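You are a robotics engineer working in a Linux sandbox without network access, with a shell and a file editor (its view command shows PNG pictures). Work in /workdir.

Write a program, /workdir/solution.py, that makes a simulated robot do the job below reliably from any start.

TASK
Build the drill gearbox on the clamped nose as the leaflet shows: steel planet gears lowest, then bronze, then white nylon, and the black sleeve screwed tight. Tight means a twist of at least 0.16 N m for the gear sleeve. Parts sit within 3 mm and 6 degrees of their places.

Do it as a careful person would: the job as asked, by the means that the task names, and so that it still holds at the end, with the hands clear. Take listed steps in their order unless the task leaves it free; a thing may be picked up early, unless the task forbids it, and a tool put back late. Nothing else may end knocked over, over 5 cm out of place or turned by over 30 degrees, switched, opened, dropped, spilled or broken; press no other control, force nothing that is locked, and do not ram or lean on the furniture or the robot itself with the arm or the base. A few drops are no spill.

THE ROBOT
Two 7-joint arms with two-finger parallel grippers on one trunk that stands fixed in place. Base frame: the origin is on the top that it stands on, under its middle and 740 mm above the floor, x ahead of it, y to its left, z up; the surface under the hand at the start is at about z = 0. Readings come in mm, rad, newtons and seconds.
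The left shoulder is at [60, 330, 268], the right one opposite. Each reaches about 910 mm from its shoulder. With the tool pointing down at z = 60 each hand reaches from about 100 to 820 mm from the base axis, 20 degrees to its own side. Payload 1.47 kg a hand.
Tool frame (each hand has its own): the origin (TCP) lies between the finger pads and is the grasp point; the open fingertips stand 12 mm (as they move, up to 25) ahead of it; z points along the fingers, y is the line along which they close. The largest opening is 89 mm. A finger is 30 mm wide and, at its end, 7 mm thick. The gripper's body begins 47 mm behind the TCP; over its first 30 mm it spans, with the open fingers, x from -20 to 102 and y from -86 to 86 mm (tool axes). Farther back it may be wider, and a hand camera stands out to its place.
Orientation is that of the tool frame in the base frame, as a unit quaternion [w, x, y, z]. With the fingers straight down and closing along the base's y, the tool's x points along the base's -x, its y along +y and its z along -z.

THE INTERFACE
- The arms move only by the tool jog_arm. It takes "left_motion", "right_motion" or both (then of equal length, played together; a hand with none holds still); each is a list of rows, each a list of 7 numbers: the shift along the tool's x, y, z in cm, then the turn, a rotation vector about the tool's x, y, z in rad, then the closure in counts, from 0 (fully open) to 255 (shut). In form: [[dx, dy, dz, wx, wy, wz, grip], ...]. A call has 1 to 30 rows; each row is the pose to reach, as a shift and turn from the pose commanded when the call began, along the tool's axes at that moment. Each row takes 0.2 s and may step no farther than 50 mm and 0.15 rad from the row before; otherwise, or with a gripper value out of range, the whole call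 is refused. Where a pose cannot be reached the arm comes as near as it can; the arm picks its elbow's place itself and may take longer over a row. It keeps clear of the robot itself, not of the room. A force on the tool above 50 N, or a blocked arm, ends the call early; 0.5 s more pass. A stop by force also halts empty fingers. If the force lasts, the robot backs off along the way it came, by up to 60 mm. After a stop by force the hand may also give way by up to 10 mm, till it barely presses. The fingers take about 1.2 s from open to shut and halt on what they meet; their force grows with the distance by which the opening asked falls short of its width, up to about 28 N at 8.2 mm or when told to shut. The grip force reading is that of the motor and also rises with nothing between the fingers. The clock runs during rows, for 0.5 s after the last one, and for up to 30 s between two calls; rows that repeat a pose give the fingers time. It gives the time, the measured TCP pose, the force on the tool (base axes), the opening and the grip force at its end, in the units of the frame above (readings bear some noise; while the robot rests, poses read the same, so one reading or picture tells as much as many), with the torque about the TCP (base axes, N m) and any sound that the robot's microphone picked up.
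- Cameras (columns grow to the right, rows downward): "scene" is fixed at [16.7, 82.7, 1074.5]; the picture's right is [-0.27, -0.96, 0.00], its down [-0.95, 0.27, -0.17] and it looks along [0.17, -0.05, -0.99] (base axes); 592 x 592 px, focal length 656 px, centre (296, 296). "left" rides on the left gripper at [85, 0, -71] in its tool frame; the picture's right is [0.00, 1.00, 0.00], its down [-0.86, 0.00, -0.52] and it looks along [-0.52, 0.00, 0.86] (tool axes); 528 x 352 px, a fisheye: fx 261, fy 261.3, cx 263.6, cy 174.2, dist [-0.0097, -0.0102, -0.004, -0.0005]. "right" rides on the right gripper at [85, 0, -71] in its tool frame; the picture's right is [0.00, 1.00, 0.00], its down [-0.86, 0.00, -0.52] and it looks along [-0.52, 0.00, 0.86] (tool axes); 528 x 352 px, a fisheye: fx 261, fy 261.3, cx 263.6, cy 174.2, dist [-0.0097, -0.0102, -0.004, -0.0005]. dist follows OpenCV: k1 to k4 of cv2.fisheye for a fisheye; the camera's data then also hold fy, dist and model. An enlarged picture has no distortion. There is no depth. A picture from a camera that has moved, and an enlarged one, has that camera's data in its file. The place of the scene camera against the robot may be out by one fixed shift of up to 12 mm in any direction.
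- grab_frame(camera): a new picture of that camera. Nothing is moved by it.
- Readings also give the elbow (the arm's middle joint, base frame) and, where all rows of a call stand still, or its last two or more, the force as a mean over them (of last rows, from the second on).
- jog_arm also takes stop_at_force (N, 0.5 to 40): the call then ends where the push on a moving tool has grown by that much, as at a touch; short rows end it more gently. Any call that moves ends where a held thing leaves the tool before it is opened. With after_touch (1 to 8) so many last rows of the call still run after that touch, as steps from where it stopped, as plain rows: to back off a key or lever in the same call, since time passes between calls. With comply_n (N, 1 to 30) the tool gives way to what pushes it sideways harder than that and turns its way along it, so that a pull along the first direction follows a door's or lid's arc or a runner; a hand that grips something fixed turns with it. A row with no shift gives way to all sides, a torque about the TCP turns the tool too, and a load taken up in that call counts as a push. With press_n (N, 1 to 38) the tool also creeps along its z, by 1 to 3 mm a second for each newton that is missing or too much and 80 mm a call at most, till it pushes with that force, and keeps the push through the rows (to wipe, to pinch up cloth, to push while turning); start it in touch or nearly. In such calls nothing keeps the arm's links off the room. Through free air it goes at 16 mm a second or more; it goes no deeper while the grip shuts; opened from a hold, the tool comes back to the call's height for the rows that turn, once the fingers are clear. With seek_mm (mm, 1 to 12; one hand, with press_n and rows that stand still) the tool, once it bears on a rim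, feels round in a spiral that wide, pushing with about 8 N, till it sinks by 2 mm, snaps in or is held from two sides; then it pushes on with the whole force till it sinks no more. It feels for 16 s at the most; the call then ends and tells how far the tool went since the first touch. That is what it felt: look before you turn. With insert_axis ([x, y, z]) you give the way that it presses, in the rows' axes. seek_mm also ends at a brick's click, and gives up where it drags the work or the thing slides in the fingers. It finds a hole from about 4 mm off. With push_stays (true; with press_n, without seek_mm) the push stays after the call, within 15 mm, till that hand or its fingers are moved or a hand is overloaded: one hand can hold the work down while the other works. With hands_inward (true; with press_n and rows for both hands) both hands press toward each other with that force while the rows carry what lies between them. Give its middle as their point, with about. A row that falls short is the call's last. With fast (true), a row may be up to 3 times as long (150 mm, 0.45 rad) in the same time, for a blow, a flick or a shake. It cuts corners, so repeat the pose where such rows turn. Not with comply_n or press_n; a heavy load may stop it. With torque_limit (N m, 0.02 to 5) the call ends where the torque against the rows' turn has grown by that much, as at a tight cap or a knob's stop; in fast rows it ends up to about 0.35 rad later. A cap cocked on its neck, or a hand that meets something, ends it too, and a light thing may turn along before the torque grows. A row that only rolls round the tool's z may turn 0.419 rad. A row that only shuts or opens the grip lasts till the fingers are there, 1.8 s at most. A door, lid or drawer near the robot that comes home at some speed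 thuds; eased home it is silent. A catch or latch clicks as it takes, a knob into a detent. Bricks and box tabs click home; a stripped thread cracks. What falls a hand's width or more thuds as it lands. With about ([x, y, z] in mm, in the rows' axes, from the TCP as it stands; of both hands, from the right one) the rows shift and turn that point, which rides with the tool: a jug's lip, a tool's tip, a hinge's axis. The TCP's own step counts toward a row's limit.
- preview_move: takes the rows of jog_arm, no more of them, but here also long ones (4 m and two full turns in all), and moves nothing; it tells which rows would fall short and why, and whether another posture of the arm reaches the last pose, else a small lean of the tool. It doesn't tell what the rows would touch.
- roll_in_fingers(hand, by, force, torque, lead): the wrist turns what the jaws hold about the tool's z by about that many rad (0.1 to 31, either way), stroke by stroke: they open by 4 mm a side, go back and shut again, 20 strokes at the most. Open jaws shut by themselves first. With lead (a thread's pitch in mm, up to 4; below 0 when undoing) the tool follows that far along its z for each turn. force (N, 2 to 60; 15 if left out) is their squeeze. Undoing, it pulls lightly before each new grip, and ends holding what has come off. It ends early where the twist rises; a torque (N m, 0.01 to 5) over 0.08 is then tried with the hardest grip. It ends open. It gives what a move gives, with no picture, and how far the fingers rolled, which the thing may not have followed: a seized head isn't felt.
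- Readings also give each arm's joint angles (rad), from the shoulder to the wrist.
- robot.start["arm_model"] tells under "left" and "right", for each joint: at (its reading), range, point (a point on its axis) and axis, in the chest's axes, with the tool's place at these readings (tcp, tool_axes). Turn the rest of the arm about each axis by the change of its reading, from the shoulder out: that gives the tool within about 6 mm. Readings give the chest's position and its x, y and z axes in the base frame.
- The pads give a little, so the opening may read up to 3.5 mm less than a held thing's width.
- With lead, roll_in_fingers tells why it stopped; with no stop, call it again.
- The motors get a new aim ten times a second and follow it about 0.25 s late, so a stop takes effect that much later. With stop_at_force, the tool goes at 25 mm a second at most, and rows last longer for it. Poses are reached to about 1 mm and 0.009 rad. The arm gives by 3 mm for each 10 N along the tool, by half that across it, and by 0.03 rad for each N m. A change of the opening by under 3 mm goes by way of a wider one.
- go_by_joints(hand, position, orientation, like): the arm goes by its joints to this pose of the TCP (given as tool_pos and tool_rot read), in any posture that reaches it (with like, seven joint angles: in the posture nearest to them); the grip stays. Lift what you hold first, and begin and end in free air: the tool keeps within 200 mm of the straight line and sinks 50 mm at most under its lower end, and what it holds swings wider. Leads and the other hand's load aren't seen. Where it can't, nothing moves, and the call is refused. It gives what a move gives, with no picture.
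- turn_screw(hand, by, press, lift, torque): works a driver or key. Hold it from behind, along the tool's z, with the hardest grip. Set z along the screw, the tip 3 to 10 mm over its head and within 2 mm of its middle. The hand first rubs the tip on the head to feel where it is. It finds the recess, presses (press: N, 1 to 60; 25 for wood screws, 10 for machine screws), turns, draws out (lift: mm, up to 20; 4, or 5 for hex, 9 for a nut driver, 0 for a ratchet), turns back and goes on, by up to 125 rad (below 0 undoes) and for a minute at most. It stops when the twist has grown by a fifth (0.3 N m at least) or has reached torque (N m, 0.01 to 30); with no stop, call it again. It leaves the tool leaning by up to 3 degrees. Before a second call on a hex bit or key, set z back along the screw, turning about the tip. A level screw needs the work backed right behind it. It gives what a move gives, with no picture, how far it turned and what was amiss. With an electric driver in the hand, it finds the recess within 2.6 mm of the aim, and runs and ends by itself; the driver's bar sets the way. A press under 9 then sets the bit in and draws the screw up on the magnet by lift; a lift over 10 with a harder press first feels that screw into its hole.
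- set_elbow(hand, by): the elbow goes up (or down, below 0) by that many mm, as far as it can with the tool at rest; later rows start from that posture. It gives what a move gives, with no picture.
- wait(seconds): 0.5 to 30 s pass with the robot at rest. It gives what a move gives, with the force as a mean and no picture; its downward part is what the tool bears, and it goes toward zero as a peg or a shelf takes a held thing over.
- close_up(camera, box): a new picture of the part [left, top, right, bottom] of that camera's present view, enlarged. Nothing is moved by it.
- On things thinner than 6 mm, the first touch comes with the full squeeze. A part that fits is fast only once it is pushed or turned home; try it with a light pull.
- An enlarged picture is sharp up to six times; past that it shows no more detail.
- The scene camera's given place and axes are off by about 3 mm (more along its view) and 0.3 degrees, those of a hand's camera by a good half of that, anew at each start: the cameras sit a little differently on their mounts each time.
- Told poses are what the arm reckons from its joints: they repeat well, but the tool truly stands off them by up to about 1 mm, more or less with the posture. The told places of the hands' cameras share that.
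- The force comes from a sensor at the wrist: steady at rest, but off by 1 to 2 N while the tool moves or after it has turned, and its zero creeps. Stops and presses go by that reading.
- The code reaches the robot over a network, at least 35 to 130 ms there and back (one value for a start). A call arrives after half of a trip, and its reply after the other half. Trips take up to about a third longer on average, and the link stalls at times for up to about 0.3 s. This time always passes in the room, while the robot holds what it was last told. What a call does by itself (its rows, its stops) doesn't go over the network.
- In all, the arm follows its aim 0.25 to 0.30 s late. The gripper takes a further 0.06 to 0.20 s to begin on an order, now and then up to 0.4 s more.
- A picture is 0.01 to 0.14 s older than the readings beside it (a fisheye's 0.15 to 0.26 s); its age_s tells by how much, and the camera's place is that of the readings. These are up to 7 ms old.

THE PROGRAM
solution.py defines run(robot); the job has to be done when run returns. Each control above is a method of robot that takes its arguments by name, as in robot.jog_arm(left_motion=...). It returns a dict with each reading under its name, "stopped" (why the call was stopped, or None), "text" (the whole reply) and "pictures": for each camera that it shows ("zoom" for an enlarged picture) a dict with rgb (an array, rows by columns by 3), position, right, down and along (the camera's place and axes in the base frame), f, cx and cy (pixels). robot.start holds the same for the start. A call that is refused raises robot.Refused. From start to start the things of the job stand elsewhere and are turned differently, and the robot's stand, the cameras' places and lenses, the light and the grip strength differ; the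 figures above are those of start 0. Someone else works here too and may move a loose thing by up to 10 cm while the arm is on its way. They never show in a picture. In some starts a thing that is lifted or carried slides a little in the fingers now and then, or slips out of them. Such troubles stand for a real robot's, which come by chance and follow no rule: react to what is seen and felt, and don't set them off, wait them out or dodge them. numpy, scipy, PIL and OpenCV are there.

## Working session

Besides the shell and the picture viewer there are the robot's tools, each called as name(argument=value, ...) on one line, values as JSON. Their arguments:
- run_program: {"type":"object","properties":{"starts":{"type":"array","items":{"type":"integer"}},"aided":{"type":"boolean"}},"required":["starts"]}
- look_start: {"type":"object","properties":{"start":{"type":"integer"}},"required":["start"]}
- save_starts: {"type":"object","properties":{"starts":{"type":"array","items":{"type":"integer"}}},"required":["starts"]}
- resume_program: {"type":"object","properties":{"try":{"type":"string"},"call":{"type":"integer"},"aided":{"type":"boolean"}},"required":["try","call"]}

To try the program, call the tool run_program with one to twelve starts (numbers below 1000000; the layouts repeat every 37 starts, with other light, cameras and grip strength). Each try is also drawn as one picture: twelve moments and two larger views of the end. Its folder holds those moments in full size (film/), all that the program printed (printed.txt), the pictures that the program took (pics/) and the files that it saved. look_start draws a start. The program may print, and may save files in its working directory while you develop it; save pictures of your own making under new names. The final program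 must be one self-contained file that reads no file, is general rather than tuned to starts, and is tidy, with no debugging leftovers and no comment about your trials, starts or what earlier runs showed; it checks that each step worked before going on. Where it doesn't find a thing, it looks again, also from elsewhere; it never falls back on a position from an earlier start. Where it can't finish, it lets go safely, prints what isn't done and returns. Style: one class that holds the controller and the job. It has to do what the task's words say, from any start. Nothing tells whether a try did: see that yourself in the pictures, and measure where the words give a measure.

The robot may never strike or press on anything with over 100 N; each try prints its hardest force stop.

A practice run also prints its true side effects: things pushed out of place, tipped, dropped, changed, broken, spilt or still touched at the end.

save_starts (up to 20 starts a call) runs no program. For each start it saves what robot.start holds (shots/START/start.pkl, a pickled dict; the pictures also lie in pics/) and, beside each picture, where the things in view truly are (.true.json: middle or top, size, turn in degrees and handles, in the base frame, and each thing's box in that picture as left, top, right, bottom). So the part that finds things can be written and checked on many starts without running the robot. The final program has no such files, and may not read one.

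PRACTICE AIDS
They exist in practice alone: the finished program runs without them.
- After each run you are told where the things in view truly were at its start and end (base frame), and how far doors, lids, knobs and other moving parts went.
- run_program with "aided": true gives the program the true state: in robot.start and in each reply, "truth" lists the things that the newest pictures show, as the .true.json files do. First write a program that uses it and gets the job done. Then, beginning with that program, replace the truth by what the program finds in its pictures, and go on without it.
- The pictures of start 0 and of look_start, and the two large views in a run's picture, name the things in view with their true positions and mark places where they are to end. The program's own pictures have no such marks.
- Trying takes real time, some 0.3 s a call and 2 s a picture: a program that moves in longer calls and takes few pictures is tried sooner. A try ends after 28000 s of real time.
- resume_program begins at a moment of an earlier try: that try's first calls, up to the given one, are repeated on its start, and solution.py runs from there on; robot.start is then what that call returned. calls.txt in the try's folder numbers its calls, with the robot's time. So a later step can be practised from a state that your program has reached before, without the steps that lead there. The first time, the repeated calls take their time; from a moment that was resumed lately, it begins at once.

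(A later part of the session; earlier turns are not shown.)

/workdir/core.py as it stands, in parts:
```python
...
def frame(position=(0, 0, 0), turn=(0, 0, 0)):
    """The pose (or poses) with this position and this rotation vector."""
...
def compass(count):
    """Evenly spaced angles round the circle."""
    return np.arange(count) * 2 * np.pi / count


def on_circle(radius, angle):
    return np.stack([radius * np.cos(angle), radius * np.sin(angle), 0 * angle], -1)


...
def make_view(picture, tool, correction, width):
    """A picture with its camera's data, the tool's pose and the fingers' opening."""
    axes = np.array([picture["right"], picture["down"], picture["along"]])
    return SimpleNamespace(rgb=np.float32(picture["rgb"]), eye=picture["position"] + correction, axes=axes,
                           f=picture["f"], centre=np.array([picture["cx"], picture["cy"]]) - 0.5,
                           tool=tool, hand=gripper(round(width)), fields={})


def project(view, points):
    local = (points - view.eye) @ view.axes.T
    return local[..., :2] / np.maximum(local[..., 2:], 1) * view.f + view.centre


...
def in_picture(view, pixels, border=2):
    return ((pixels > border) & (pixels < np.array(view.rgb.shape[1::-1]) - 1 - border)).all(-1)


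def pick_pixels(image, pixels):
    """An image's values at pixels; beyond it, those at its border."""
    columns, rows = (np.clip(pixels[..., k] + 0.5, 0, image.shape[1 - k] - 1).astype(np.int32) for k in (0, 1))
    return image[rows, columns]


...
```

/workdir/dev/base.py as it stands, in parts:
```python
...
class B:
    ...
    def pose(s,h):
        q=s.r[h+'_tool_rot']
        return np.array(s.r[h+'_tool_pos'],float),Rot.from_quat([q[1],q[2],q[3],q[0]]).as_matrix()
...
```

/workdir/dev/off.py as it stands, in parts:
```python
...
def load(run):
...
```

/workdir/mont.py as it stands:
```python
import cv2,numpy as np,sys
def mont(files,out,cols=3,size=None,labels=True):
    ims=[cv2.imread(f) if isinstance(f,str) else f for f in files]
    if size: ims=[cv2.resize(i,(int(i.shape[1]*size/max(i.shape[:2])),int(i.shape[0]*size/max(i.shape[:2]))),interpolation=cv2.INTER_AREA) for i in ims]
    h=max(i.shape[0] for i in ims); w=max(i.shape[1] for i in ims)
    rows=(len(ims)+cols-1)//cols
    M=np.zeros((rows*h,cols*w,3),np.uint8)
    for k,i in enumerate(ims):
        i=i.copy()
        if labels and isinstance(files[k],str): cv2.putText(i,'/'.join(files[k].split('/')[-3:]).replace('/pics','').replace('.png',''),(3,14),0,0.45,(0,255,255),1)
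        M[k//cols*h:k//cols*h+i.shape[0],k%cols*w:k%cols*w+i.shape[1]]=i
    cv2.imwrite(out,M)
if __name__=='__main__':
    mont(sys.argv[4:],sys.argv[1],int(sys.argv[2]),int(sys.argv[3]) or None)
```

```bash
cd /workdir; for r in 071_start156 072_start162 072_start171; do echo == $r; grep -B4 "SETBACK there is no free" runs/$r/log.txt | cut -c1-420 | sed 's/F \[.*q3/q3/' | head -24; done; grep -c "SETBACK there is no free" runs/0[67]*/log.txt | grep -v ":0"
```

```text
== 071_start156
refit motor [75.1 -158.9 0.0|tilt 0.2 yaw -3] -> [75.6 -158.0 0.1|tilt 0.1 yaw -1] 0.92
plan motor [75.6 -158.0 0.1|tilt 0.1 yaw -1] 0.2s ('left', 'cost 0.36', '[75.5 -158.2 63.4|tilt 0.1 yaw -120]', 47.0)
  #419 prev l n7 0.6s [79.2 -155.1 130.3|tilt 0.5 yaw -135] q3 1.15 q6 0.92 ['left hand would fall short: row 1, 2, 6, 7 (row 1: the arm would meet the other arm; short by 14.0 mm and 0.052 rad; no clear posture reaches the last pose from here; it does with the tool turned by [-0.14, -0.227, 0.0] rad about the base axes)']
  #420 prev l n5 0.4s [79.2 -155.1 130.3|tilt 0.5 yaw -135] q3 1.15 q6 0.92 ['left hand would fall short: row 5 (row 5: the arm would meet the other arm; short by 6.0 mm and 0.035 rad; no clear posture reaches the last pose from here; it does with the tool turned by [-0.14, -0.227, 0.0] rad about the base axes)']
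SETBACK there is no free way for the hand 
plan motor [75.6 -158.0 0.1|tilt 0.1 yaw -1] 0.2s ('left', 'cost 0.36', '[75.5 -158.2 63.4|tilt 0.1 yaw -120]', 47.0)
  #421 prev l n7 0.7s [79.2 -155.1 130.3|tilt 0.5 yaw -135] q3 1.15 q6 0.92 ['left hand would fall short: row 1, 2, 6, 7 (row 1: the arm would meet the other arm; short by 14.0 mm and 0.052 rad; no clear posture reaches the last pose from here; it does with the tool turned by [-0.14, -0.227, 0.0] rad about the base axes)']
  #422 prev l n5 0.5s [79.2 -155.1 130.3|tilt 0.5 yaw -135] q3 1.15 q6 0.92 ['left hand would fall short: row 5 (row 5: the arm would meet the other arm; short by 6.0 mm and 0.035 rad; no clear posture reaches the last pose from here; it does with the tool turned by [-0.14, -0.227, 0.0] rad about the base axes)']
SETBACK there is no free way for the hand 
plan motor [75.6 -158.0 0.1|tilt 0.1 yaw -1] 0.2s ('left', 'cost 0.29', '[75.5 -158.2 63.4|tilt 0.1 yaw -105]', 47.0)
  #423 prev l n9 0.6s [79.2 -155.1 130.3|tilt 0.5 yaw -135] q3 1.15 q6 0.92 ['left hand would fall short: row 1, 2, 9 (row 1: the arm would meet the other arm; short by 4.0 mm and 0.017 rad; no clear posture reaches the last pose from here; it does with the tool turned by [-0.07, -0.244, 0.0] rad about the base axes)']
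  #424 prev l n8 0.5s [79.2 -155.1 130.3|tilt 0.5 yaw -135] q3 1.15 q6 0.92 ['left hand would fall short: row 7, 8 (row 7: the arm would meet the other arm; short by 6.0 mm and 0.052 rad; no clear posture reaches the last pose from here; it does with the tool turned by [-0.07, -0.244, 0.0] rad about the base axes)']
SETBACK there is no free way for the hand 
plan motor [75.6 -158.0 0.1|tilt 0.1 yaw -1] 0.2s ('left', 'cost 0.32', '[75.5 -158.2 63.4|tilt 0.1 yaw -150]', 47.0)
  #425 prev l n7 0.6s [79.2 -155.1 130.3|tilt 0.5 yaw -135] q3 1.15 q6 0.92 ['left hand would fall short: row 1, 2, 6, 7 (row 1: the arm would meet the other arm; short by 13.0 mm and 0.052 rad; no clear posture reaches the last pose from here; it does with the tool turned by [-0.227, -0.122, 0.0] rad about the base axes)']
  #426 prev l n5 0.5s [79.2 -155.1 130.3|tilt 0.5 yaw -135] q3 1.15 q6 0.92 ['left hand would fall short: row 5 (row 5: the arm would meet the other arm; short by 6.0 mm and 0.035 rad; no clear posture reaches the last pose from here; it does with the tool turned by [-0.227, -0.122, 0.0] rad about the base axes)']
SETBACK there is no free way for the hand 
plan motor [75.6 -158.0 0.1|tilt 0.1 yaw -1] 0.2s ('left', 'cost 0.41', '[75.5 -158.2 63.4|tilt 0.1 yaw -165]', 47.0)
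  #427 prev l n9 0.9s [79.2 -155.1 130.3|tilt 0.5 yaw -135] q3 1.15 q6 0.92 ['left hand would fall short: row 1, 2, 3, 4, 9 (row 1: the arm would meet the other arm; short by 9.0 mm and 0.052 rad; no clear posture reaches the last pose from here; it does with the tool turned by [-0.244, -0.07, 0.0] rad about the base axes)']
  #428 prev l n8 0.4s [79.2 -155.1 130.3|tilt 0.5 yaw -135] q3 1.15 q6 0.92 ['left hand would fall short: row 7, 8 (row 7: the arm would meet the other arm; short by 5.0 mm and 0.035 rad; no clear posture reaches the last pose from here; it does with the tool turned by [-0.244, -0.07, 0.0] rad about the base axes)']
SETBACK there is no free way for the hand 
== 072_start162
nip [79.3 -254.1 0.0|tilt 0.4 yaw 8] 16.9s None
plan motor [103.0 -197.3 0.0|tilt 0.4 yaw -2] 1.9s ('left', 'cost 0.67', '[110.0 -193.0 63.4|tilt 0.4 yaw 30]', 47.0)
  #336 prev l n20 4.9s [237.9 -213.1 137.4|tilt 0.4 yaw -159] q3 0.33 q6 0.97 ['left hand would fall short: row 17, 18, 19, 20 (row 17: the arm would meet the other arm; short by 4.0 mm and 0.105 rad; no clear posture reaches the last pose from here; it does with the tool turned by [-0.244, 0.07, 0.0] rad about the base axes)']
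  #337 prev l n16 0.8s [237.9 -213.1 137.4|tilt 0.4 yaw -159] q3 0.33 q6 0.97 ['left hand would fall short: row 16 (row 16: the arm would meet the other arm; short by 17.0 mm and 0.0 rad; no clear posture reaches the last pose from here; it does with the tool turned by [-0.244, 0.07, 0.0] rad about the base axes)']
SETBACK there is no free way for the hand 
--
plan gear [79.3 -254.1 0.0|tilt 0.4 yaw 8] 1.1s None
nip [79.3 -254.1 0.0|tilt 0.4 yaw 8] 10.4s None
plan motor [103.0 -197.3 0.0|tilt 0.4 yaw -2] 2.1s ('left', 'cost 0.61', '[110.7 -189.1 63.4|tilt 0.4 yaw 45]', 47.0)
  #338 prev l n17 6.2s [237.9 -213.1 137.4|tilt 0.4 yaw -159] q3 0.33 q6 0.97 ['left hand would fall short: row 16, 17 (row 16: the arm would meet the other arm; short by 3.0 mm and 0.087 rad; no clear posture reaches the last pose from here; it does with the tool turned by [0.192, 0.192, 0.0] rad about the base axes)']
SETBACK there is no free way for the hand 
== 072_start171
  #160 jog_ l n6 1.3s [149.5 -226.0 102.4|tilt 28.8 yaw 45] q3 0.83 q6 0.49 
refit spindle [125.9 -247.6 0.1|tilt 1.4 yaw 111] -> [124.7 -249.3 0.2|tilt 0.3 yaw 111] 0.73
plan spindle [124.7 -249.3 0.2|tilt 0.3 yaw 111] 3.0s ('left', 'cost 1.14', '[140.2 -245.0 56.8|tilt 15.2 yaw 15]', 47.0)
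  #162 prev l n7 1.2s [149.5 -226.0 102.4|tilt 28.8 yaw 45] q3 0.83 q6 0.49 ['left hand would fall short: row 7 (row 7: the arm would meet the other arm; short by 5.0 mm and 0.052 rad; no clear posture reaches the last pose from here; it does with the tool turned by [-0.227, 0.14, 0.052] rad about the base axes)']
SETBACK there is no free way for the hand 
runs/069_start101/log.txt:11
runs/070_start107/log.txt:2
runs/070_start109/log.txt:4
runs/070_start113/log.txt:2
runs/071_start156/log.txt:5
runs/072_start162/log.txt:2
runs/072_start171/log.txt:1
```

```bash
cd /workdir; cat > dev/v1.py <<'E'
import sys,json,glob,numpy as np
from PIL import Image,ImageDraw
def strip(run,nose,n):
    out=[]
    lines=[l.split()[-1] for l in open(f'/workdir/runs/{run}/calls.txt')]
    for f in sorted(glob.glob(f'/workdir/runs/{run}/pics/*_zoom.json')):
        k=int(f.split('/')[-1][:3]); d=json.load(open(f))
        ks=lines[k-6:k-1]
        p=np.array(d['position']); a=np.array(d['along']); t=np.array([*nose,80])-p
        if all(x=='jog_arm' for x in ks) and np.linalg.norm(t)<230 and t@a/np.linalg.norm(t)>.95: out.append((k,f[:-4]+'png'))
    return out[:n]
runs=[('073_start175',(220,80)),('073_start178',(220,-220)),('073_start183',(220,-20)),('073_start165',(220,-20))]
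W=128; im=Image.new('RGB',(W*12,W*len(runs)+0))
W=160; im=Image.new('RGB',(W*8,W*2*len(runs)))
for i,(r,nose) in enumerate(runs):
    for j,(k,f) in enumerate(strip(r,nose,16)):
        t=Image.open(f).convert('RGB').resize((W,W),Image.LANCZOS); ImageDraw.Draw(t).text((2,2),f'{r[-3:]} {k}',fill='yellow'); im.paste(t,(W*(j%8),W*(2*i+j//8)))
im.save('/tmp/o.png')
E
./py v1.py
```

```text
(no output)
```

View /tmp/o.png

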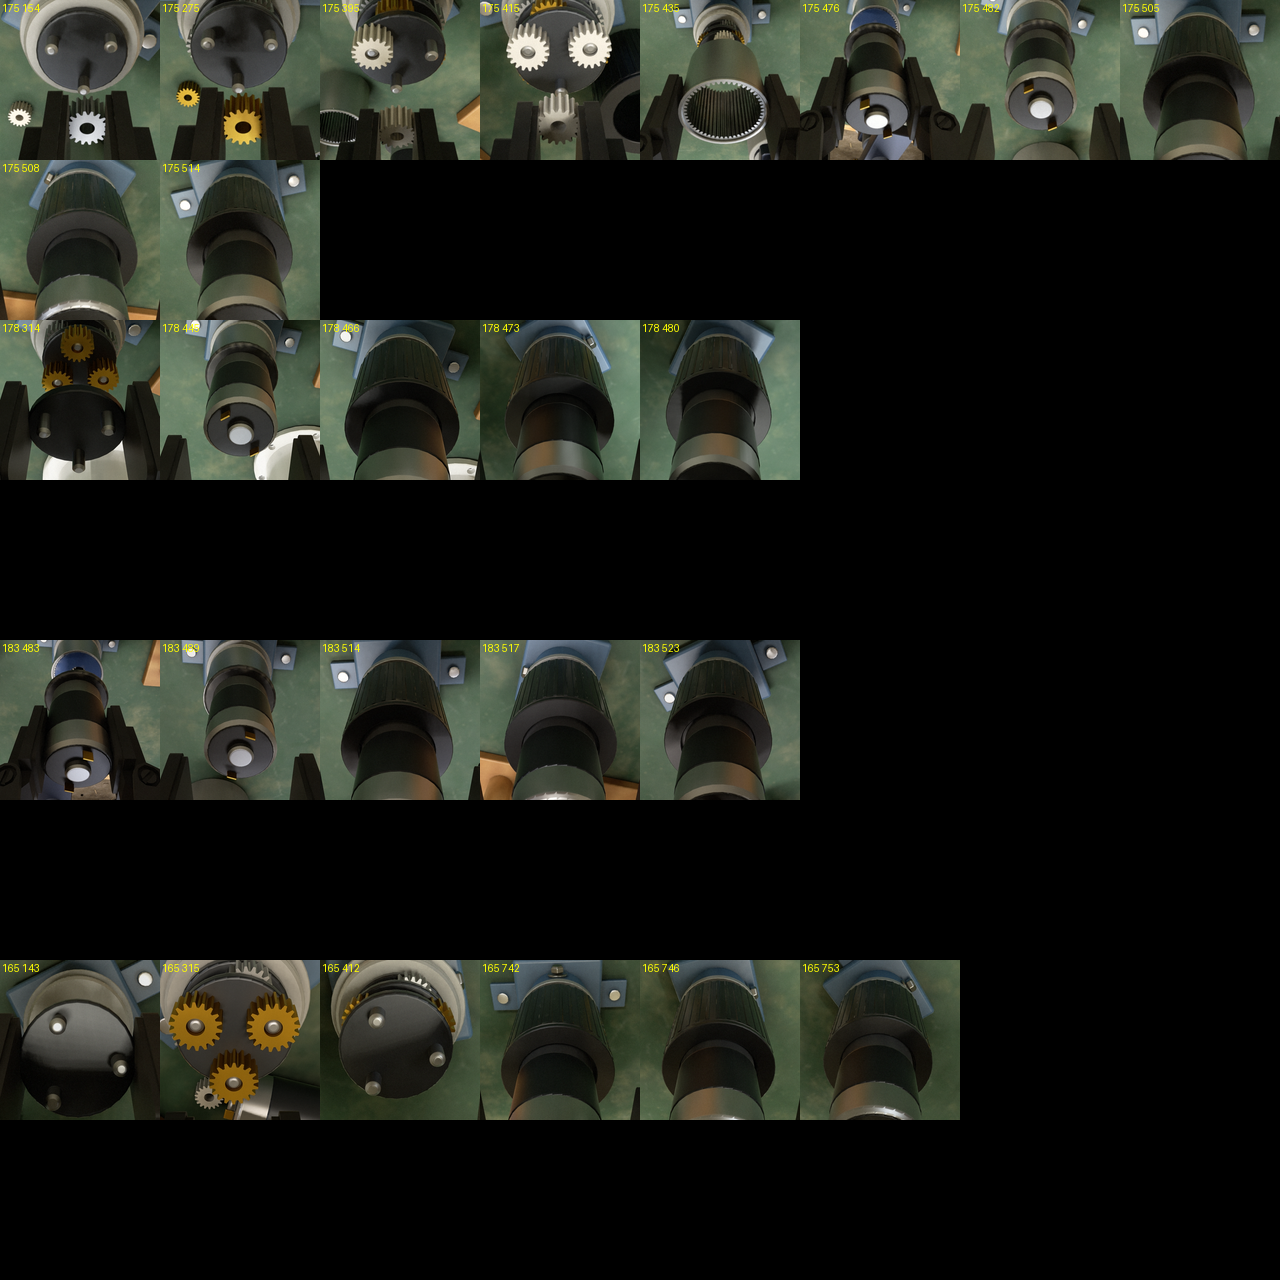

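```bash
cd /workdir; cat > dev/v1.py <<'E'
import sys,json,glob,numpy as np
from PIL import Image,ImageDraw
def strip(run,nose):
    out=[]
    for f in sorted(glob.glob(f'/workdir/runs/{run}/pics/*_zoom.json')):
        k=int(f.split('/')[-1].split('_')[0]); d=json.load(open(f))
        p=np.array(d['position']); a=np.array(d['along']); t=np.array([*nose,85])-p
        if np.linalg.norm(t)<260 and t@a/np.linalg.norm(t)>.96 and k>60: out.append((k,f[:-4]+'png'))
    return sorted(out)
args=sys.argv[1:]; W=106
im=Image.new('RGB',(W*12,W*3*len(args)))
for i,a in enumerate(args):
    r,y=a.split(':')
    for j,(k,f) in enumerate(strip(r,(220,float(y)))[:36]):
        t=Image.open(f).convert('RGB').resize((W,W),Image.LANCZOS); ImageDraw.Draw(t).text((2,2),f'{r.split("start")[1]} {k}',fill='yellow'); im.paste(t,(W*(j%12),W*(3*i+j//12)))
im.save('/tmp/o.png')
E
./py v1.py 073_start175:80 073_start183:-20; python3 -c "
import random
r=random.SystemRandom(); L=r.sample(range(37),18); s=[37*r.randrange(10,27000)+l for l in L]; print(s,L)"
```

```text
[626028, 247262, 716333, 740023, 144016, 600269, 715179, 360169, 266286, 66232, 472331, 362275, 440738, 405186, 433273, 552834, 540904, 918868] [25, 28, 13, 23, 12, 18, 6, 11, 34, 2, 26, 8, 31, 36, 3, 17, 1, 10]
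```

View /tmp/o.png

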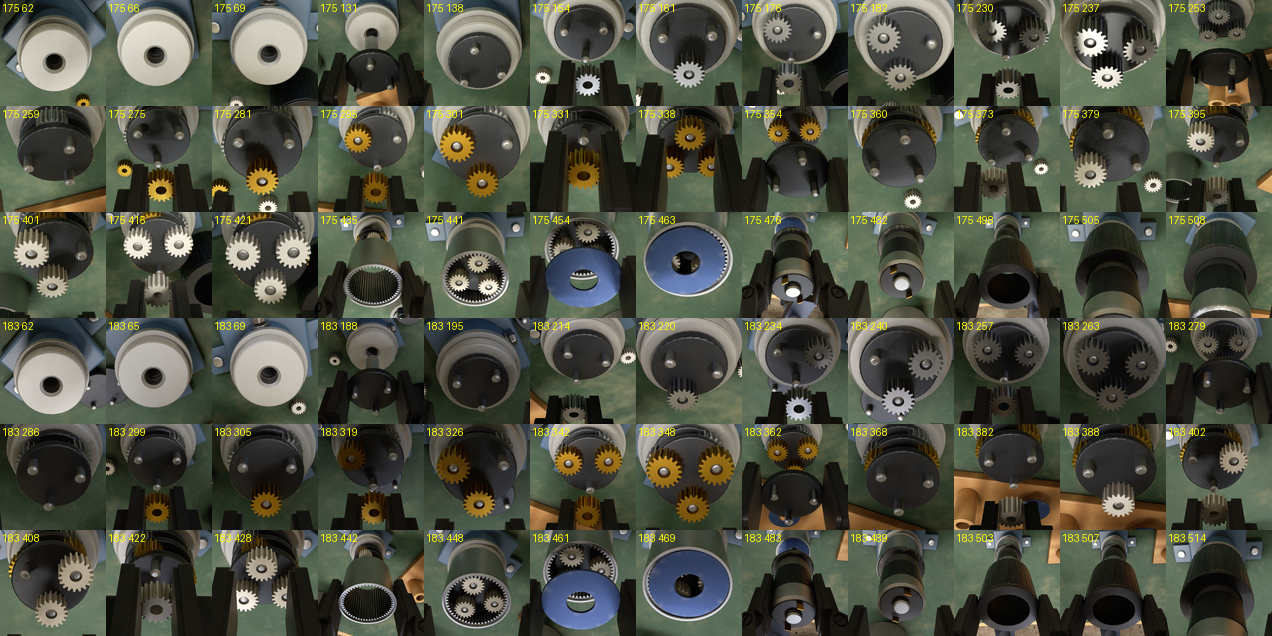

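run_program(starts=[626028,247262,716333,740023,144016,600269])

```text
start 626028: the program ran to its end; ended at 833 s after 445 calls; force stops 0; side effects: none; picture: runs/074_start626028/film.png
truly, at the start (base frame, mm): output spindle middle [110.0, -22.0, 27.0], turned -110.0 degrees; steel planet gear middle [352.0, 225.0, 5.0], turned 128.0 degrees; steel planet gear middle [156.0, 110.0, 5.0], turned -87.0 degrees; steel planet gear middle [395.0, 425.0, 5.0], turned 38.0 degrees; planet carrier middle [174.0, -158.0, 11.0], turned 117.0 degrees; bronze planet gear middle [43.0, 136.0, 5.0], turned -34.0 degrees; bronze planet gear middle [135.0, 191.0, 5.0], turned -174.0 degrees; bronze planet gear middle [119.0, -142.0, 5.0], turned 130.0 degrees; planet carrier middle [424.0, -169.0, 11.0], turned -171.0 degrees; nylon planet gear middle [214.0, 237.0, 5.0], turned 171.0 degrees; nylon planet gear middle [148.0, 160.0, 5.0], turned -86.0 degrees; nylon planet gear middle [310.0, 203.0, 5.0], turned -18.0 degrees; ring gear middle [409.0, 186.0, 22.0], turned -174.0 degrees; thrust washer middle [309.0, -57.0, 27.0], turned 77.0 degrees; drill motor middle [335.0, 38.0, 22.0], turned 97.0 degrees; gear sleeve middle [293.0, 278.0, 29.0], turned 6.0 degrees
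truly, at the end (base frame, mm): output spindle middle [220.0, 80.0, 49.0], turned -107.0 degrees; steel planet gear middle [216.0, 68.0, 71.0], turned -71.0 degrees; steel planet gear middle [211.0, 90.0, 71.0], turned -82.0 degrees; steel planet gear middle [233.0, 83.0, 71.0], turned -145.0 degrees; planet carrier middle [219.0, 81.0, 91.0], turned 105.0 degrees; bronze planet gear middle [223.0, 94.0, 84.0], turned -101.0 degrees; bronze planet gear middle [229.0, 72.0, 84.0], turned -6.0 degrees; bronze planet gear middle [207.0, 77.0, 84.0], turned 157.0 degrees; planet carrier middle [219.0, 81.0, 78.0], turned -164.0 degrees; nylon planet gear middle [216.0, 94.0, 97.0], turned -54.0 degrees; nylon planet gear middle [232.0, 78.0, 97.0], turned 20.0 degrees; nylon planet gear middle [210.0, 72.0, 97.0], turned -14.0 degrees; ring gear middle [220.0, 81.0, 84.0], turned -156.0 degrees; thrust washer middle [220.0, 81.0, 104.0], turned 91.0 degrees; drill motor middle [219.0, 81.0, 132.0], turned -129.0 degrees; gear sleeve middle [220.0, 80.0, 83.0], turned 10.0 degrees
The gearbox is built and its sleeve is tight.

start 247262: the program ran to its end; ended at 3064 s after 1610 calls; force stops 0; side effects: none; picture: runs/074_start247262/film.png
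truly, at the start (base frame, mm): output spindle middle [143.0, -103.0, 13.0], turned 97.0 degrees; steel planet gear middle [347.0, 39.0, 5.0], turned -131.0 degrees; steel planet gear middle [71.0, -104.0, 5.0], turned 1.0 degrees; steel planet gear middle [297.0, 5.0, 5.0], turned 25.0 degrees; planet carrier middle [141.0, -240.0, 11.0], turned 7.0 degrees; bronze planet gear middle [280.0, 202.0, 5.0], turned -67.0 degrees; bronze planet gear middle [362.0, -60.0, 5.0], turned -123.0 degrees; bronze planet gear middle [37.0, 65.0, 5.0], turned 103.0 degrees; planet carrier middle [115.0, -168.0, 11.0], turned 146.0 degrees; nylon planet gear middle [187.0, 125.0, 5.0], turned -169.0 degrees; nylon planet gear middle [373.0, 155.0, 5.0], turned -13.0 degrees; nylon planet gear middle [89.0, 179.0, 5.0], turned 37.0 degrees; ring gear middle [225.0, 216.0, 22.0], turned 103.0 degrees; thrust washer middle [284.0, -120.0, 27.0], turned 91.0 degrees; drill motor middle [109.0, 22.0, 22.0], turned -71.0 degrees; gear sleeve middle [332.0, 311.0, 29.0], turned -72.0 degrees
truly, at the end (base frame, mm): output spindle middle [331.0, 313.0, 13.0], turned 18.0 degrees; steel planet gear middle [347.0, 39.0, 5.0], turned -131.0 degrees; steel planet gear middle [71.0, -104.0, 5.0], turned 1.0 degrees; steel planet gear middle [297.0, 5.0, 5.0], turned 25.0 degrees; planet carrier middle [141.0, -240.0, 11.0], turned 7.0 degrees; bronze planet gear middle [280.0, 202.0, 5.0], turned -67.0 degrees; bronze planet gear middle [362.0, -60.0, 5.0], turned -123.0 degrees; bronze planet gear middle [37.0, 65.0, 5.0], turned 103.0 degrees; planet carrier middle [115.0, -168.0, 11.0], turned 146.0 degrees; nylon planet gear middle [187.0, 125.0, 5.0], turned -169.0 degrees;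 nylon planet gear middle [373.0, 155.0, 5.0], turned -13.0 degrees; nylon planet gear middle [89.0, 179.0, 5.0], turned 37.0 degrees; ring gear middle [225.0, 216.0, 22.0], turned 103.0 degrees; thrust washer middle [284.0, -120.0, 27.0], turned 91.0 degrees; drill motor middle [109.0, 22.0, 22.0], turned -71.0 degrees; gear sleeve middle [330.0, 324.0, 35.0], turned -76.0 degrees
Trying again: the nose isn't where it was seen.
Trying again: the nose isn't where it was seen.
Trying again: the nose isn't where it was seen.
Trying again: the nose isn't where it was seen.
Trying again: the nose isn't where it was seen.
Trying again: the nose isn't where it was seen.
Trying again: the nose isn't where it was seen.
Trying again: the nose isn't where it was seen.
Trying again: the nose isn't where it was seen.
Trying again: the nose isn't where it was seen.
Trying again: the nose isn't where it was seen.
Trying again: the nose isn't where it was seen.
Trying again: no spindle is to be found.
Trying again: no spindle is to be found.
Trying again: no spindle is to be found.
Trying again: no spindle is to be found.
Not done (too many tries failed): spindle, steel gear, steel gear, steel gear, carrier, bronze gear, bronze gear, bronze gear, carrier, nylon gear, nylon gear, nylon gear, ring, washer, motor, sleeve, tightening the sleeve.

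start 716333: the program ran to its end; ended at 1104 s after 583 calls; force stops 0; side effects: none; picture: runs/074_start716333/film.png
truly, at the start (base frame, mm): output spindle middle [210.0, 96.0, 27.0], turned 33.0 degrees; steel planet gear middle [23.0, -141.0, 5.0], turned 39.0 degrees; steel planet gear middle [161.0, -45.0, 5.0], turned -10.0 degrees; steel planet gear middle [284.0, 22.0, 5.0], turned -108.0 degrees; planet carrier middle [106.0, -127.0, 11.0], turned 77.0 degrees; bronze planet gear middle [82.0, -79.0, 5.0], turned 33.0 degrees; bronze planet gear middle [452.0, 140.0, 5.0], turned -105.0 degrees; bronze planet gear middle [44.0, -103.0, 5.0], turned 90.0 degrees; planet carrier middle [409.0, -99.0, 11.0], turned 158.0 degrees; nylon planet gear middle [280.0, 178.0, 5.0], turned 162.0 degrees; nylon planet gear middle [154.0, -10.0, 5.0], turned 139.0 degrees; nylon planet gear middle [323.0, -128.0, 5.0], turned -121.0 degrees; ring gear middle [340.0, 36.0, 22.0], turned -17.0 degrees; thrust washer middle [325.0, -213.0, 27.0], turned 85.0 degrees; drill motor middle [314.0, -377.0, 35.0], turned 19.0 degrees; gear sleeve middle [380.0, 192.0, 29.0], turned 75.0 degrees
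truly, at the end (base frame, mm): output spindle middle [220.0, -70.0, 49.0], turned -119.0 degrees; steel planet gear middle [213.0, -59.0, 71.0], turned 102.0 degrees; steel planet gear middle [214.0, -82.0, 71.0], turned 51.0 degrees; steel planet gear middle [234.0, -70.0, 71.0], turned 8.0 degrees; planet carrier middle [221.0, -70.0, 91.0], turned 64.0 degrees; bronze planet gear middle [210.0, -64.0, 84.0], turned 33.0 degrees; bronze planet gear middle [233.0, -65.0, 84.0], turned 120.0 degrees; bronze planet gear middle [220.0, -84.0, 84.0], turned -17.0 degrees; planet carrier middle [221.0, -71.0, 78.0], turned 147.0 degrees; nylon planet gear middle [228.0, -81.0, 97.0], turned -119.0 degrees; nylon planet gear middle [226.0, -58.0, 97.0], turned -18.0 degrees; nylon planet gear middle [208.0, -70.0, 97.0], turned -127.0 degrees; ring gear middle [221.0, -70.0, 84.0], turned -20.0 degrees; thrust washer middle [220.0, -70.0, 104.0], turned 114.0 degrees; drill motor middle [221.0, -70.0, 132.0], turned -85.0 degrees; gear sleeve middle [220.0, -70.0, 83.0], turned 73.0 degrees
Trying again: the spindle isn't where it was.
The gearbox is built and its sleeve is tight.

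start 740023: the program ran to its end; ended at 828 s after 458 calls; force stops 0; side effects: none; picture: runs/074_start740023/film.png
truly, at the start (base frame, mm): output spindle middle [126.0, -248.0, 27.0], turned 111.0 degrees; steel planet gear middle [407.0, -1.0, 5.0], turned -122.0 degrees; steel planet gear middle [188.0, 137.0, 5.0], turned 145.0 degrees; steel planet gear middle [262.0, 133.0, 5.0], turned 32.0 degrees; planet carrier middle [325.0, -53.0, 11.0], turned -51.0 degrees; bronze planet gear middle [79.0, 114.0, 5.0], turned 37.0 degrees; bronze planet gear middle [77.0, -35.0, 5.0], turned 118.0 degrees; bronze planet gear middle [248.0, 70.0, 5.0], turned -123.0 degrees; planet carrier middle [377.0, -130.0, 11.0], turned -142.0 degrees; nylon planet gear middle [151.0, 116.0, 5.0], turned -93.0 degrees; nylon planet gear middle [107.0, -90.0, 5.0], turned 156.0 degrees; nylon planet gear middle [175.0, 182.0, 5.0], turned 46.0 degrees; ring gear middle [197.0, 268.0, 22.0], turned 94.0 degrees; thrust washer middle [277.0, -176.0, 27.0], turned 94.0 degrees; drill motor middle [104.0, -170.0, 21.0], turned -78.0 degrees; gear sleeve middle [388.0, 69.0, 29.0], turned 63.0 degrees
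truly, at the end (base frame, mm): steel planet gear middle [217.0, -7.0, 71.0], turned 86.0 degrees; steel planet gear middle [233.0, -23.0, 71.0], turned -85.0 degrees; planet carrier middle [221.0, -20.0, 78.0], turned -47.0 degrees; bronze planet gear middle [229.0, -29.0, 84.0], turned 104.0 degrees; bronze planet gear middle [208.0, -23.0, 84.0], turned 153.0 degrees; bronze planet gear middle [224.0, -8.0, 84.0], turned 143.0 degrees; planet carrier middle [221.0, -20.0, 91.0], turned -90.0 degrees; nylon planet gear middle [232.0, -13.0, 97.0], turned 123.0 degrees; nylon planet gear middle [221.0, -33.0, 97.0], turned 112.0 degrees; nylon planet gear middle [209.0, -13.0, 97.0], turned -138.0 degrees; ring gear middle [220.0, -19.0, 84.0], turned 81.0 degrees; thrust washer middle [220.0, -19.0, 104.0], turned 111.0 degrees; drill motor middle [220.0, -19.0, 132.0], turned 127.0 degrees; gear sleeve middle [220.0, -20.0, 83.0], turned 84.0 degrees; thumb nut middle [200.0, -596.0, 139.0], turned -90.0 degrees; end bracket middle [200.0, -560.0, 129.0], turned -90.0 degrees
Trying again: there is no free way for the hand.
Trying again: there is no free way for the hand.
Trying again: there is no free way for the hand.
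The gearbox is built and its sleeve is tight.

start 144016: the program ran to its end; ended at 840 s after 450 calls; force stops 0; side effects: none; picture: runs/074_start144016/film.png
truly, at the start (base frame, mm): output spindle middle [156.0, -52.0, 27.0], turned -130.0 degrees; steel planet gear middle [379.0, 141.0, 5.0], turned -76.0 degrees; steel planet gear middle [309.0, 272.0, 5.0], turned -146.0 degrees; steel planet gear middle [194.0, 99.0, 5.0], turned -41.0 degrees; planet carrier middle [122.0, 52.0, 11.0], turned 169.0 degrees; bronze planet gear middle [274.0, 70.0, 5.0], turned 153.0 degrees; bronze planet gear middle [273.0, 118.0, 5.0], turned 44.0 degrees; bronze planet gear middle [320.0, 168.0, 5.0], turned 166.0 degrees; planet carrier middle [116.0, -175.0, 11.0], turned 22.0 degrees; nylon planet gear middle [282.0, 211.0, 5.0], turned 113.0 degrees; nylon planet gear middle [66.0, 103.0, 5.0], turned -143.0 degrees; nylon planet gear middle [406.0, -111.0, 5.0], turned -144.0 degrees; ring gear middle [341.0, -25.0, 22.0], turned 168.0 degrees; thrust washer middle [310.0, -187.0, 27.0], turned 82.0 degrees; drill motor middle [400.0, -278.0, 50.0], turned 116.0 degrees; gear sleeve middle [34.0, 200.0, 29.0], turned 46.0 degrees
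truly, at the end (base frame, mm): steel planet gear middle [233.0, -22.0, 71.0], turned 132.0 degrees; steel planet gear middle [212.0, -30.0, 71.0], turned 36.0 degrees; steel planet gear middle [215.0, -8.0, 71.0], turned -47.0 degrees; planet carrier middle [220.0, -20.0, 78.0], turned 150.0 degrees; bronze planet gear middle [232.0, -13.0, 84.0], turned 103.0 degrees; bronze planet gear middle [209.0, -14.0, 84.0], turned 154.0 degrees; bronze planet gear middle [220.0, -33.0, 84.0], turned -151.0 degrees; nylon planet gear middle [231.0, -12.0, 97.0], turned 9.0 degrees; nylon planet gear middle [208.0, -16.0, 97.0], turned -44.0 degrees; ring gear middle [221.0, -20.0, 84.0], turned -180.0 degrees; drill motor middle [221.0, -19.0, 132.0], turned 164.0 degrees; gear sleeve middle [220.0, -20.0, 83.0], turned 17.0 degrees; thumb nut middle [200.0, -596.0, 139.0], turned -90.0 degrees; end bracket middle [200.0, -560.0, 129.0], turned -90.0 degrees; thumb nut middle [200.0, -524.0, 139.0], turned -90.0 degrees; new armature middle [210.0, -715.0, 70.0], turned 90.0 degrees
Trying again: the fingers didn't close on the carrier.
Trying again: the carrier isn't where it was.
Trying again: there is no free way for the hand.
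Trying again: there is no free way for the hand.
Trying again: there is no free way for the hand.
Trying again: there is no free way for the hand.
The gearbox is built and its sleeve is tight.

start 600269: the program ran to its end; ended at 789 s after 430 calls; force stops 0; side effects: none; picture: runs/074_start600269/film.png
truly, at the start (base frame, mm): output spindle middle [413.0, -44.0, 27.0], turned -17.0 degrees; steel planet gear middle [174.0, 12.0, 5.0], turned -59.0 degrees; steel planet gear middle [81.0, 64.0, 5.0], turned -107.0 degrees; steel planet gear middle [376.0, 83.0, 5.0], turned -16.0 degrees; planet carrier middle [133.0, -69.0, 11.0], turned 180.0 degrees; bronze planet gear middle [394.0, 16.0, 5.0], turned -57.0 degrees; bronze planet gear middle [298.0, 300.0, 5.0], turned 167.0 degrees; bronze planet gear middle [316.0, 118.0, 5.0], turned -25.0 degrees; planet carrier middle [299.0, -12.0, 11.0], turned -37.0 degrees; nylon planet gear middle [161.0, 176.0, 5.0], turned -51.0 degrees; nylon planet gear middle [355.0, 35.0, 5.0], turned -67.0 degrees; nylon planet gear middle [177.0, 64.0, 5.0], turned 93.0 degrees; ring gear middle [239.0, 105.0, 22.0], turned -123.0 degrees; thrust washer middle [248.0, -141.0, 27.0], turned 70.0 degrees; drill motor middle [109.0, -9.0, 38.0], turned -8.0 degrees; gear sleeve middle [232.0, 242.0, 29.0], turned 70.0 degrees
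truly, at the end (base frame, mm): output spindle middle [220.0, -20.0, 49.0], turned -31.0 degrees; steel planet gear middle [209.0, -26.0, 71.0], turned -48.0 degrees; steel planet gear middle [231.0, -27.0, 71.0], turned 4.0 degrees; steel planet gear middle [220.0, -6.0, 71.0], turned -167.0 degrees; bronze planet gear middle [212.0, -29.0, 84.0], turned -166.0 degrees; bronze planet gear middle [234.0, -22.0, 84.0], turned 166.0 degrees; bronze planet gear middle [217.0, -7.0, 84.0], turned -149.0 degrees; planet carrier middle [221.0, -19.0, 78.0], turned -13.0 degrees; nylon planet gear middle [215.0, -8.0, 97.0], turned -98.0 degrees; nylon planet gear middle [214.0, -30.0, 97.0], turned 59.0 degrees; nylon planet gear middle [234.0, -19.0, 97.0], turned -143.0 degrees; ring gear middle [221.0, -20.0, 84.0], turned -126.0 degrees; drill motor middle [220.0, -19.0, 132.0], turned -16.0 degrees; gear sleeve middle [220.0, -20.0, 83.0], turned 55.0 degrees; thumb nut middle [200.0, -596.0, 139.0], turned -90.0 degrees; end bracket middle [200.0, -560.0, 129.0], turned -90.0 degrees
The gearbox is built and its sleeve is tight.
```

```bash
cd /workdir; cat > dev/v2.py <<'E'
import sys,json,glob,numpy as np
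from PIL import Image,ImageDraw
fs=sorted(glob.glob('/workdir/runs/074_start247262/pics/*_zoom.json'),key=lambda f:int(f.split('/')[-1].split('_')[0]))
W=256; im=Image.new('RGB',(W*5,W*4))
for j,f in enumerate(fs[:20]):
    t=Image.open(f[:-4]+'png').convert('RGB').resize((W,W),Image.LANCZOS); ImageDraw.Draw(t).text((2,2),f.split('/')[-1][:4],fill='yellow'); im.paste(t,(W*(j%5),W*(j//5)))
im.save('/tmp/o.png'); print(len(fs),open(fs[0]).read())
E
./py v2.py; cat dev/off.py
```

```text
433 {"position": [75.1, -427.7, 405.6], "right": [-0.0015, 1.0, -0.0016], "down": [0.9632, 0.0019, 0.2689], "along": [0.2689, -0.0011, -0.9632], "f": 454.0, "cx": 262.9, "cy": 408.3, "age_s": 0.234}
import sys,glob,pickle,json,time,os
sys.path.insert(0,'/workdir')
from core import *
import core
from mont import mont
np.set_printoptions(precision=2,suppress=True,linewidth=200)
def load(run):
    out={}
    pngs=sorted(glob.glob(f'/workdir/runs/{run}/pics/*zoom*.png'),key=lambda f:int(os.path.basename(f).split('_')[0]))
    pk=sorted(glob.glob(f'/workdir/runs/{run}/v*.pkl'),key=lambda f:int(os.path.basename(f)[1:-4]))
    pngs=pngs[len(pngs)-len(pk):]
    for f,g in zip(pk,pngs):
        d=pickle.load(open(f,'rb'))
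        v=SimpleNamespace(rgb=np.float32(cv2.imread(g)[...,::-1]),eye=d['eye'],axes=d['axes'],f=d['f'],centre=d['centre'],tool=d['tool'],hand=gripper(round(d['width'])),fields={},side=d['hand'],point=d['point'],truth=d.get('truth'),n=int(os.path.basename(f)[1:-4]),png=g,width=d['width'],links=d.get('links'))
        out[v.n]=v
    return out
def show(v,items,s=1.0,gamma=1.0,text=None,spacing=1.0):
    im=np.uint8(255*(v.rgb[...,::-1]/255)**gamma); im=cv2.resize(im,None,fx=s,fy=s,interpolation=cv2.INTER_CUBIC)
    for it in items:
        shape,pose=it[:2]; col=it[2] if len(it)>2 else (0,0,255)
        pts,_=outline(v,shape,pose,spacing,[(v.hand,v.tool)])
        for p in (project(v,pts)+.5)*s:
            if 0<=p[0]<im.shape[1] and 0<=p[1]<im.shape[0]: im[int(p[1]):int(p[1])+1+(s>1),int(p[0]):int(p[0])+1+(s>1)]=col
    cv2.putText(im,str(getattr(v,'n',''))+' '+(text or ''),(3,14),0,.5,(0,255,255),1)
    return im
def P6(T): return '[%.2f %.2f %.2f|tilt %.1f yaw %.1f]'%(*T[:3,3],np.degrees(tilt_of(T)),np.degrees(np.arctan2(T[1,0],T[0,0])))
def LOG(*a): print(*a)
core.LOG=LOG; core.P6=P6
def builder(i):
    return GearboxBuilder(SimpleNamespace(start=pickle.load(open(f'/workdir/shots/{i%37}/start.pkl','rb'))))
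def load1(run,n):
    pngs=sorted(glob.glob(f'/workdir/runs/{run}/pics/*zoom*.png'),key=lambda f:int(os.path.basename(f).split('_')[0]))
    pk=sorted(glob.glob(f'/workdir/runs/{run}/v*.pkl'),key=lambda f:int(os.path.basename(f)[1:-4]))
    pngs=pngs[len(pngs)-len(pk):] if len(pngs)>=len(pk) else pngs
    for f,g in zip(pk,pngs):
        if int(os.path.basename(f)[1:-4])==n:
            d=pickle.load(open(f,'rb'))
            return SimpleNamespace(rgb=np.float32(cv2.imread(g)[...,::-1]),eye=d['eye'],axes=d['axes'],f=d['f'],centre=d['centre'],tool=d['tool'],hand=gripper(round(d['width'])),fields={},side=d['hand'],point=d['point'],n=n,png=g,width=d['width'],links=d.get('links'))
```

View /tmp/o.png

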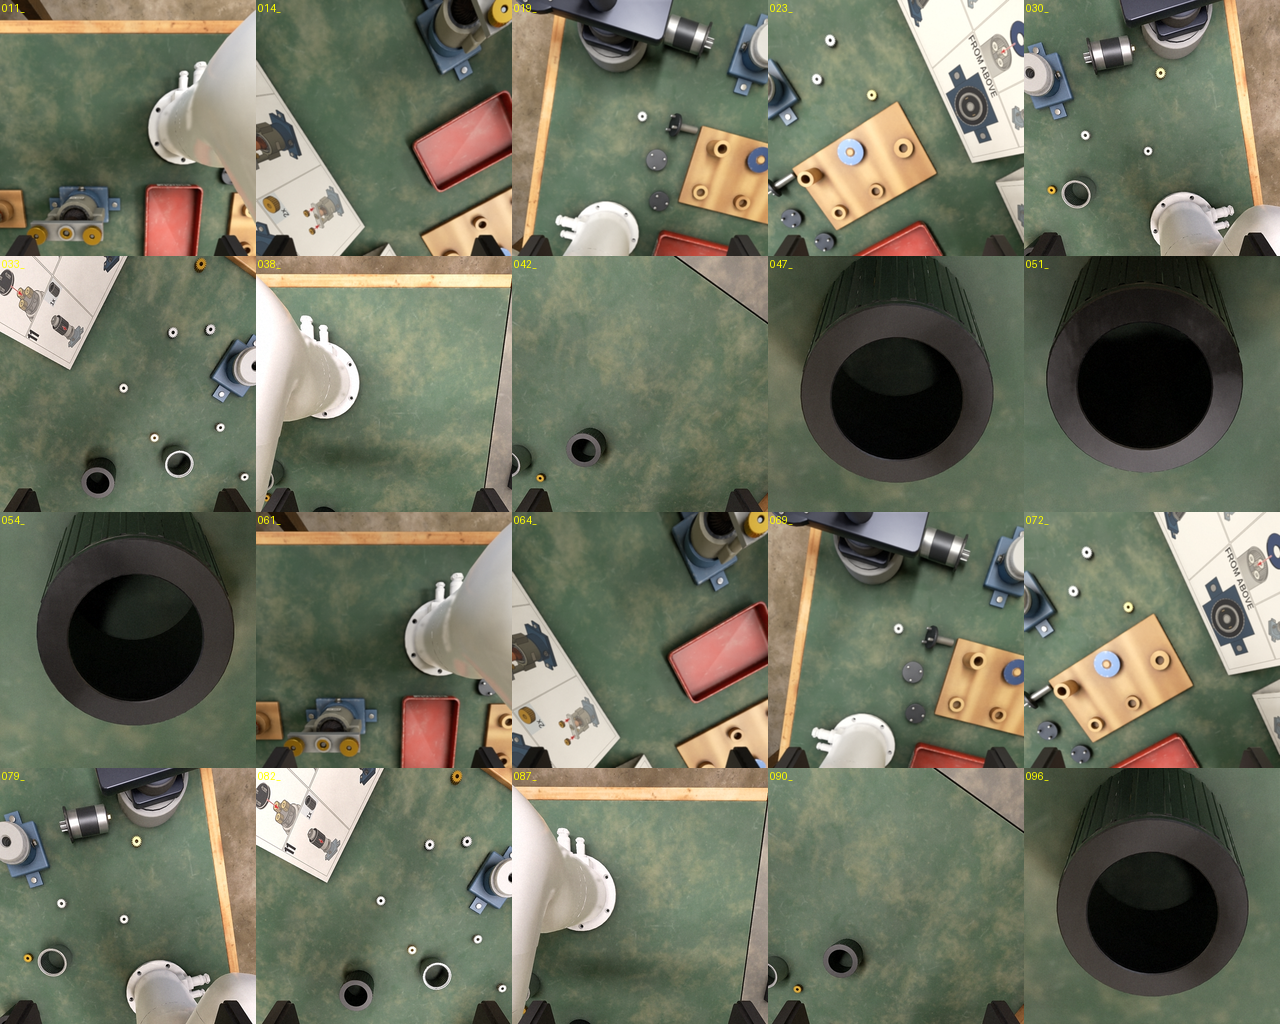

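```bash
cd /workdir; cat > dev/v3.py <<'E'
from off import *
def views_of(run,n):
    out=[]
    for f in sorted(glob.glob(f'/workdir/runs/{run}/pics/*_zoom.json'),key=lambda f:int(f.split('/')[-1].split('_')[0]))[:n]:
        d=json.load(open(f)); d['rgb']=cv2.imread(f[:-4]+'png')[...,::-1]; d['position']=np.array(d['position'])
        v=make_view(d,frame((0,0,3000)),0,89); v.links=np.array([[0,0,5000.]]); v.n=f.split('/')[-1][:3]; out.append(v)
    return out
def ratio(v,p):
    px=project(v,p+on_circle(16,compass(24))+Z*62)
    if not in_picture(v,px).mean()>.7: return None
    return np.median(pick_pixels(v.rgb,px).min(-1))/np.median(v.rgb[::4,::4].min(-1))
if __name__=='__main__':
  R={k:[] for k in ('nose','sleeve','ring','motor')}
  for s in sorted(glob.glob('/workdir/runs/0[4567]*/s00.pkl')):
    run=s.split('/')[-2]
    try: d=pickle.load(open(s,'rb'))
    except Exception: continue
    for v in views_of(run,8):
        if v.eye[2]<330: continue
        for t in d['things']:
            if t.kind in R and t.pose[2,2]>.9:
                r=ratio(v,t.pose[:3,3]*[1,1,0])
                if r is not None: R[t.kind].append((round(float(r),2),run[:3]+run[9:],v.n))
  for k,r in R.items():
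    r.sort(); a=np.array([x[0] for x in r]); print(k,len(r),np.percentile(a,[0,1,5,50,95,99,100]).round(2),r[:6] if k=='nose' else r[-4:])
E
time ./py v3.py
```

```text
nose 66 [1.36 1.64 1.81 2.24 2.5  2.56 2.59] [(1.36, '04414', '019'), (1.79, '04416', '031'), (1.79, '04428', '031'), (1.81, '0444', '031'), (1.82, '0434', '031'), (1.83, '04324', '031')]
sleeve 67 [0.01 0.02 0.02 0.08 0.44 0.54 0.55] [(0.45, '04321', '035'), (0.45, '070109', '030'), (0.53, '070116', '030'), (0.55, '04420', '032')]
ring 72 [0.19 0.2  0.3  0.64 1.05 1.12 1.16] [(1.1, '0444', '042'), (1.1, '05397', '033'), (1.11, '072171', '034'), (1.16, '0434', '042')]
motor 35 [0.56 0.58 0.65 1.19 1.54 1.6  1.6 ] [(1.45, '070114', '023'), (1.51, '0436', '015'), (1.6, '04414', '010'), (1.6, '069103', '024')]
real	0m5.364s
user	0m4.150s
sys	0m0.198s
```

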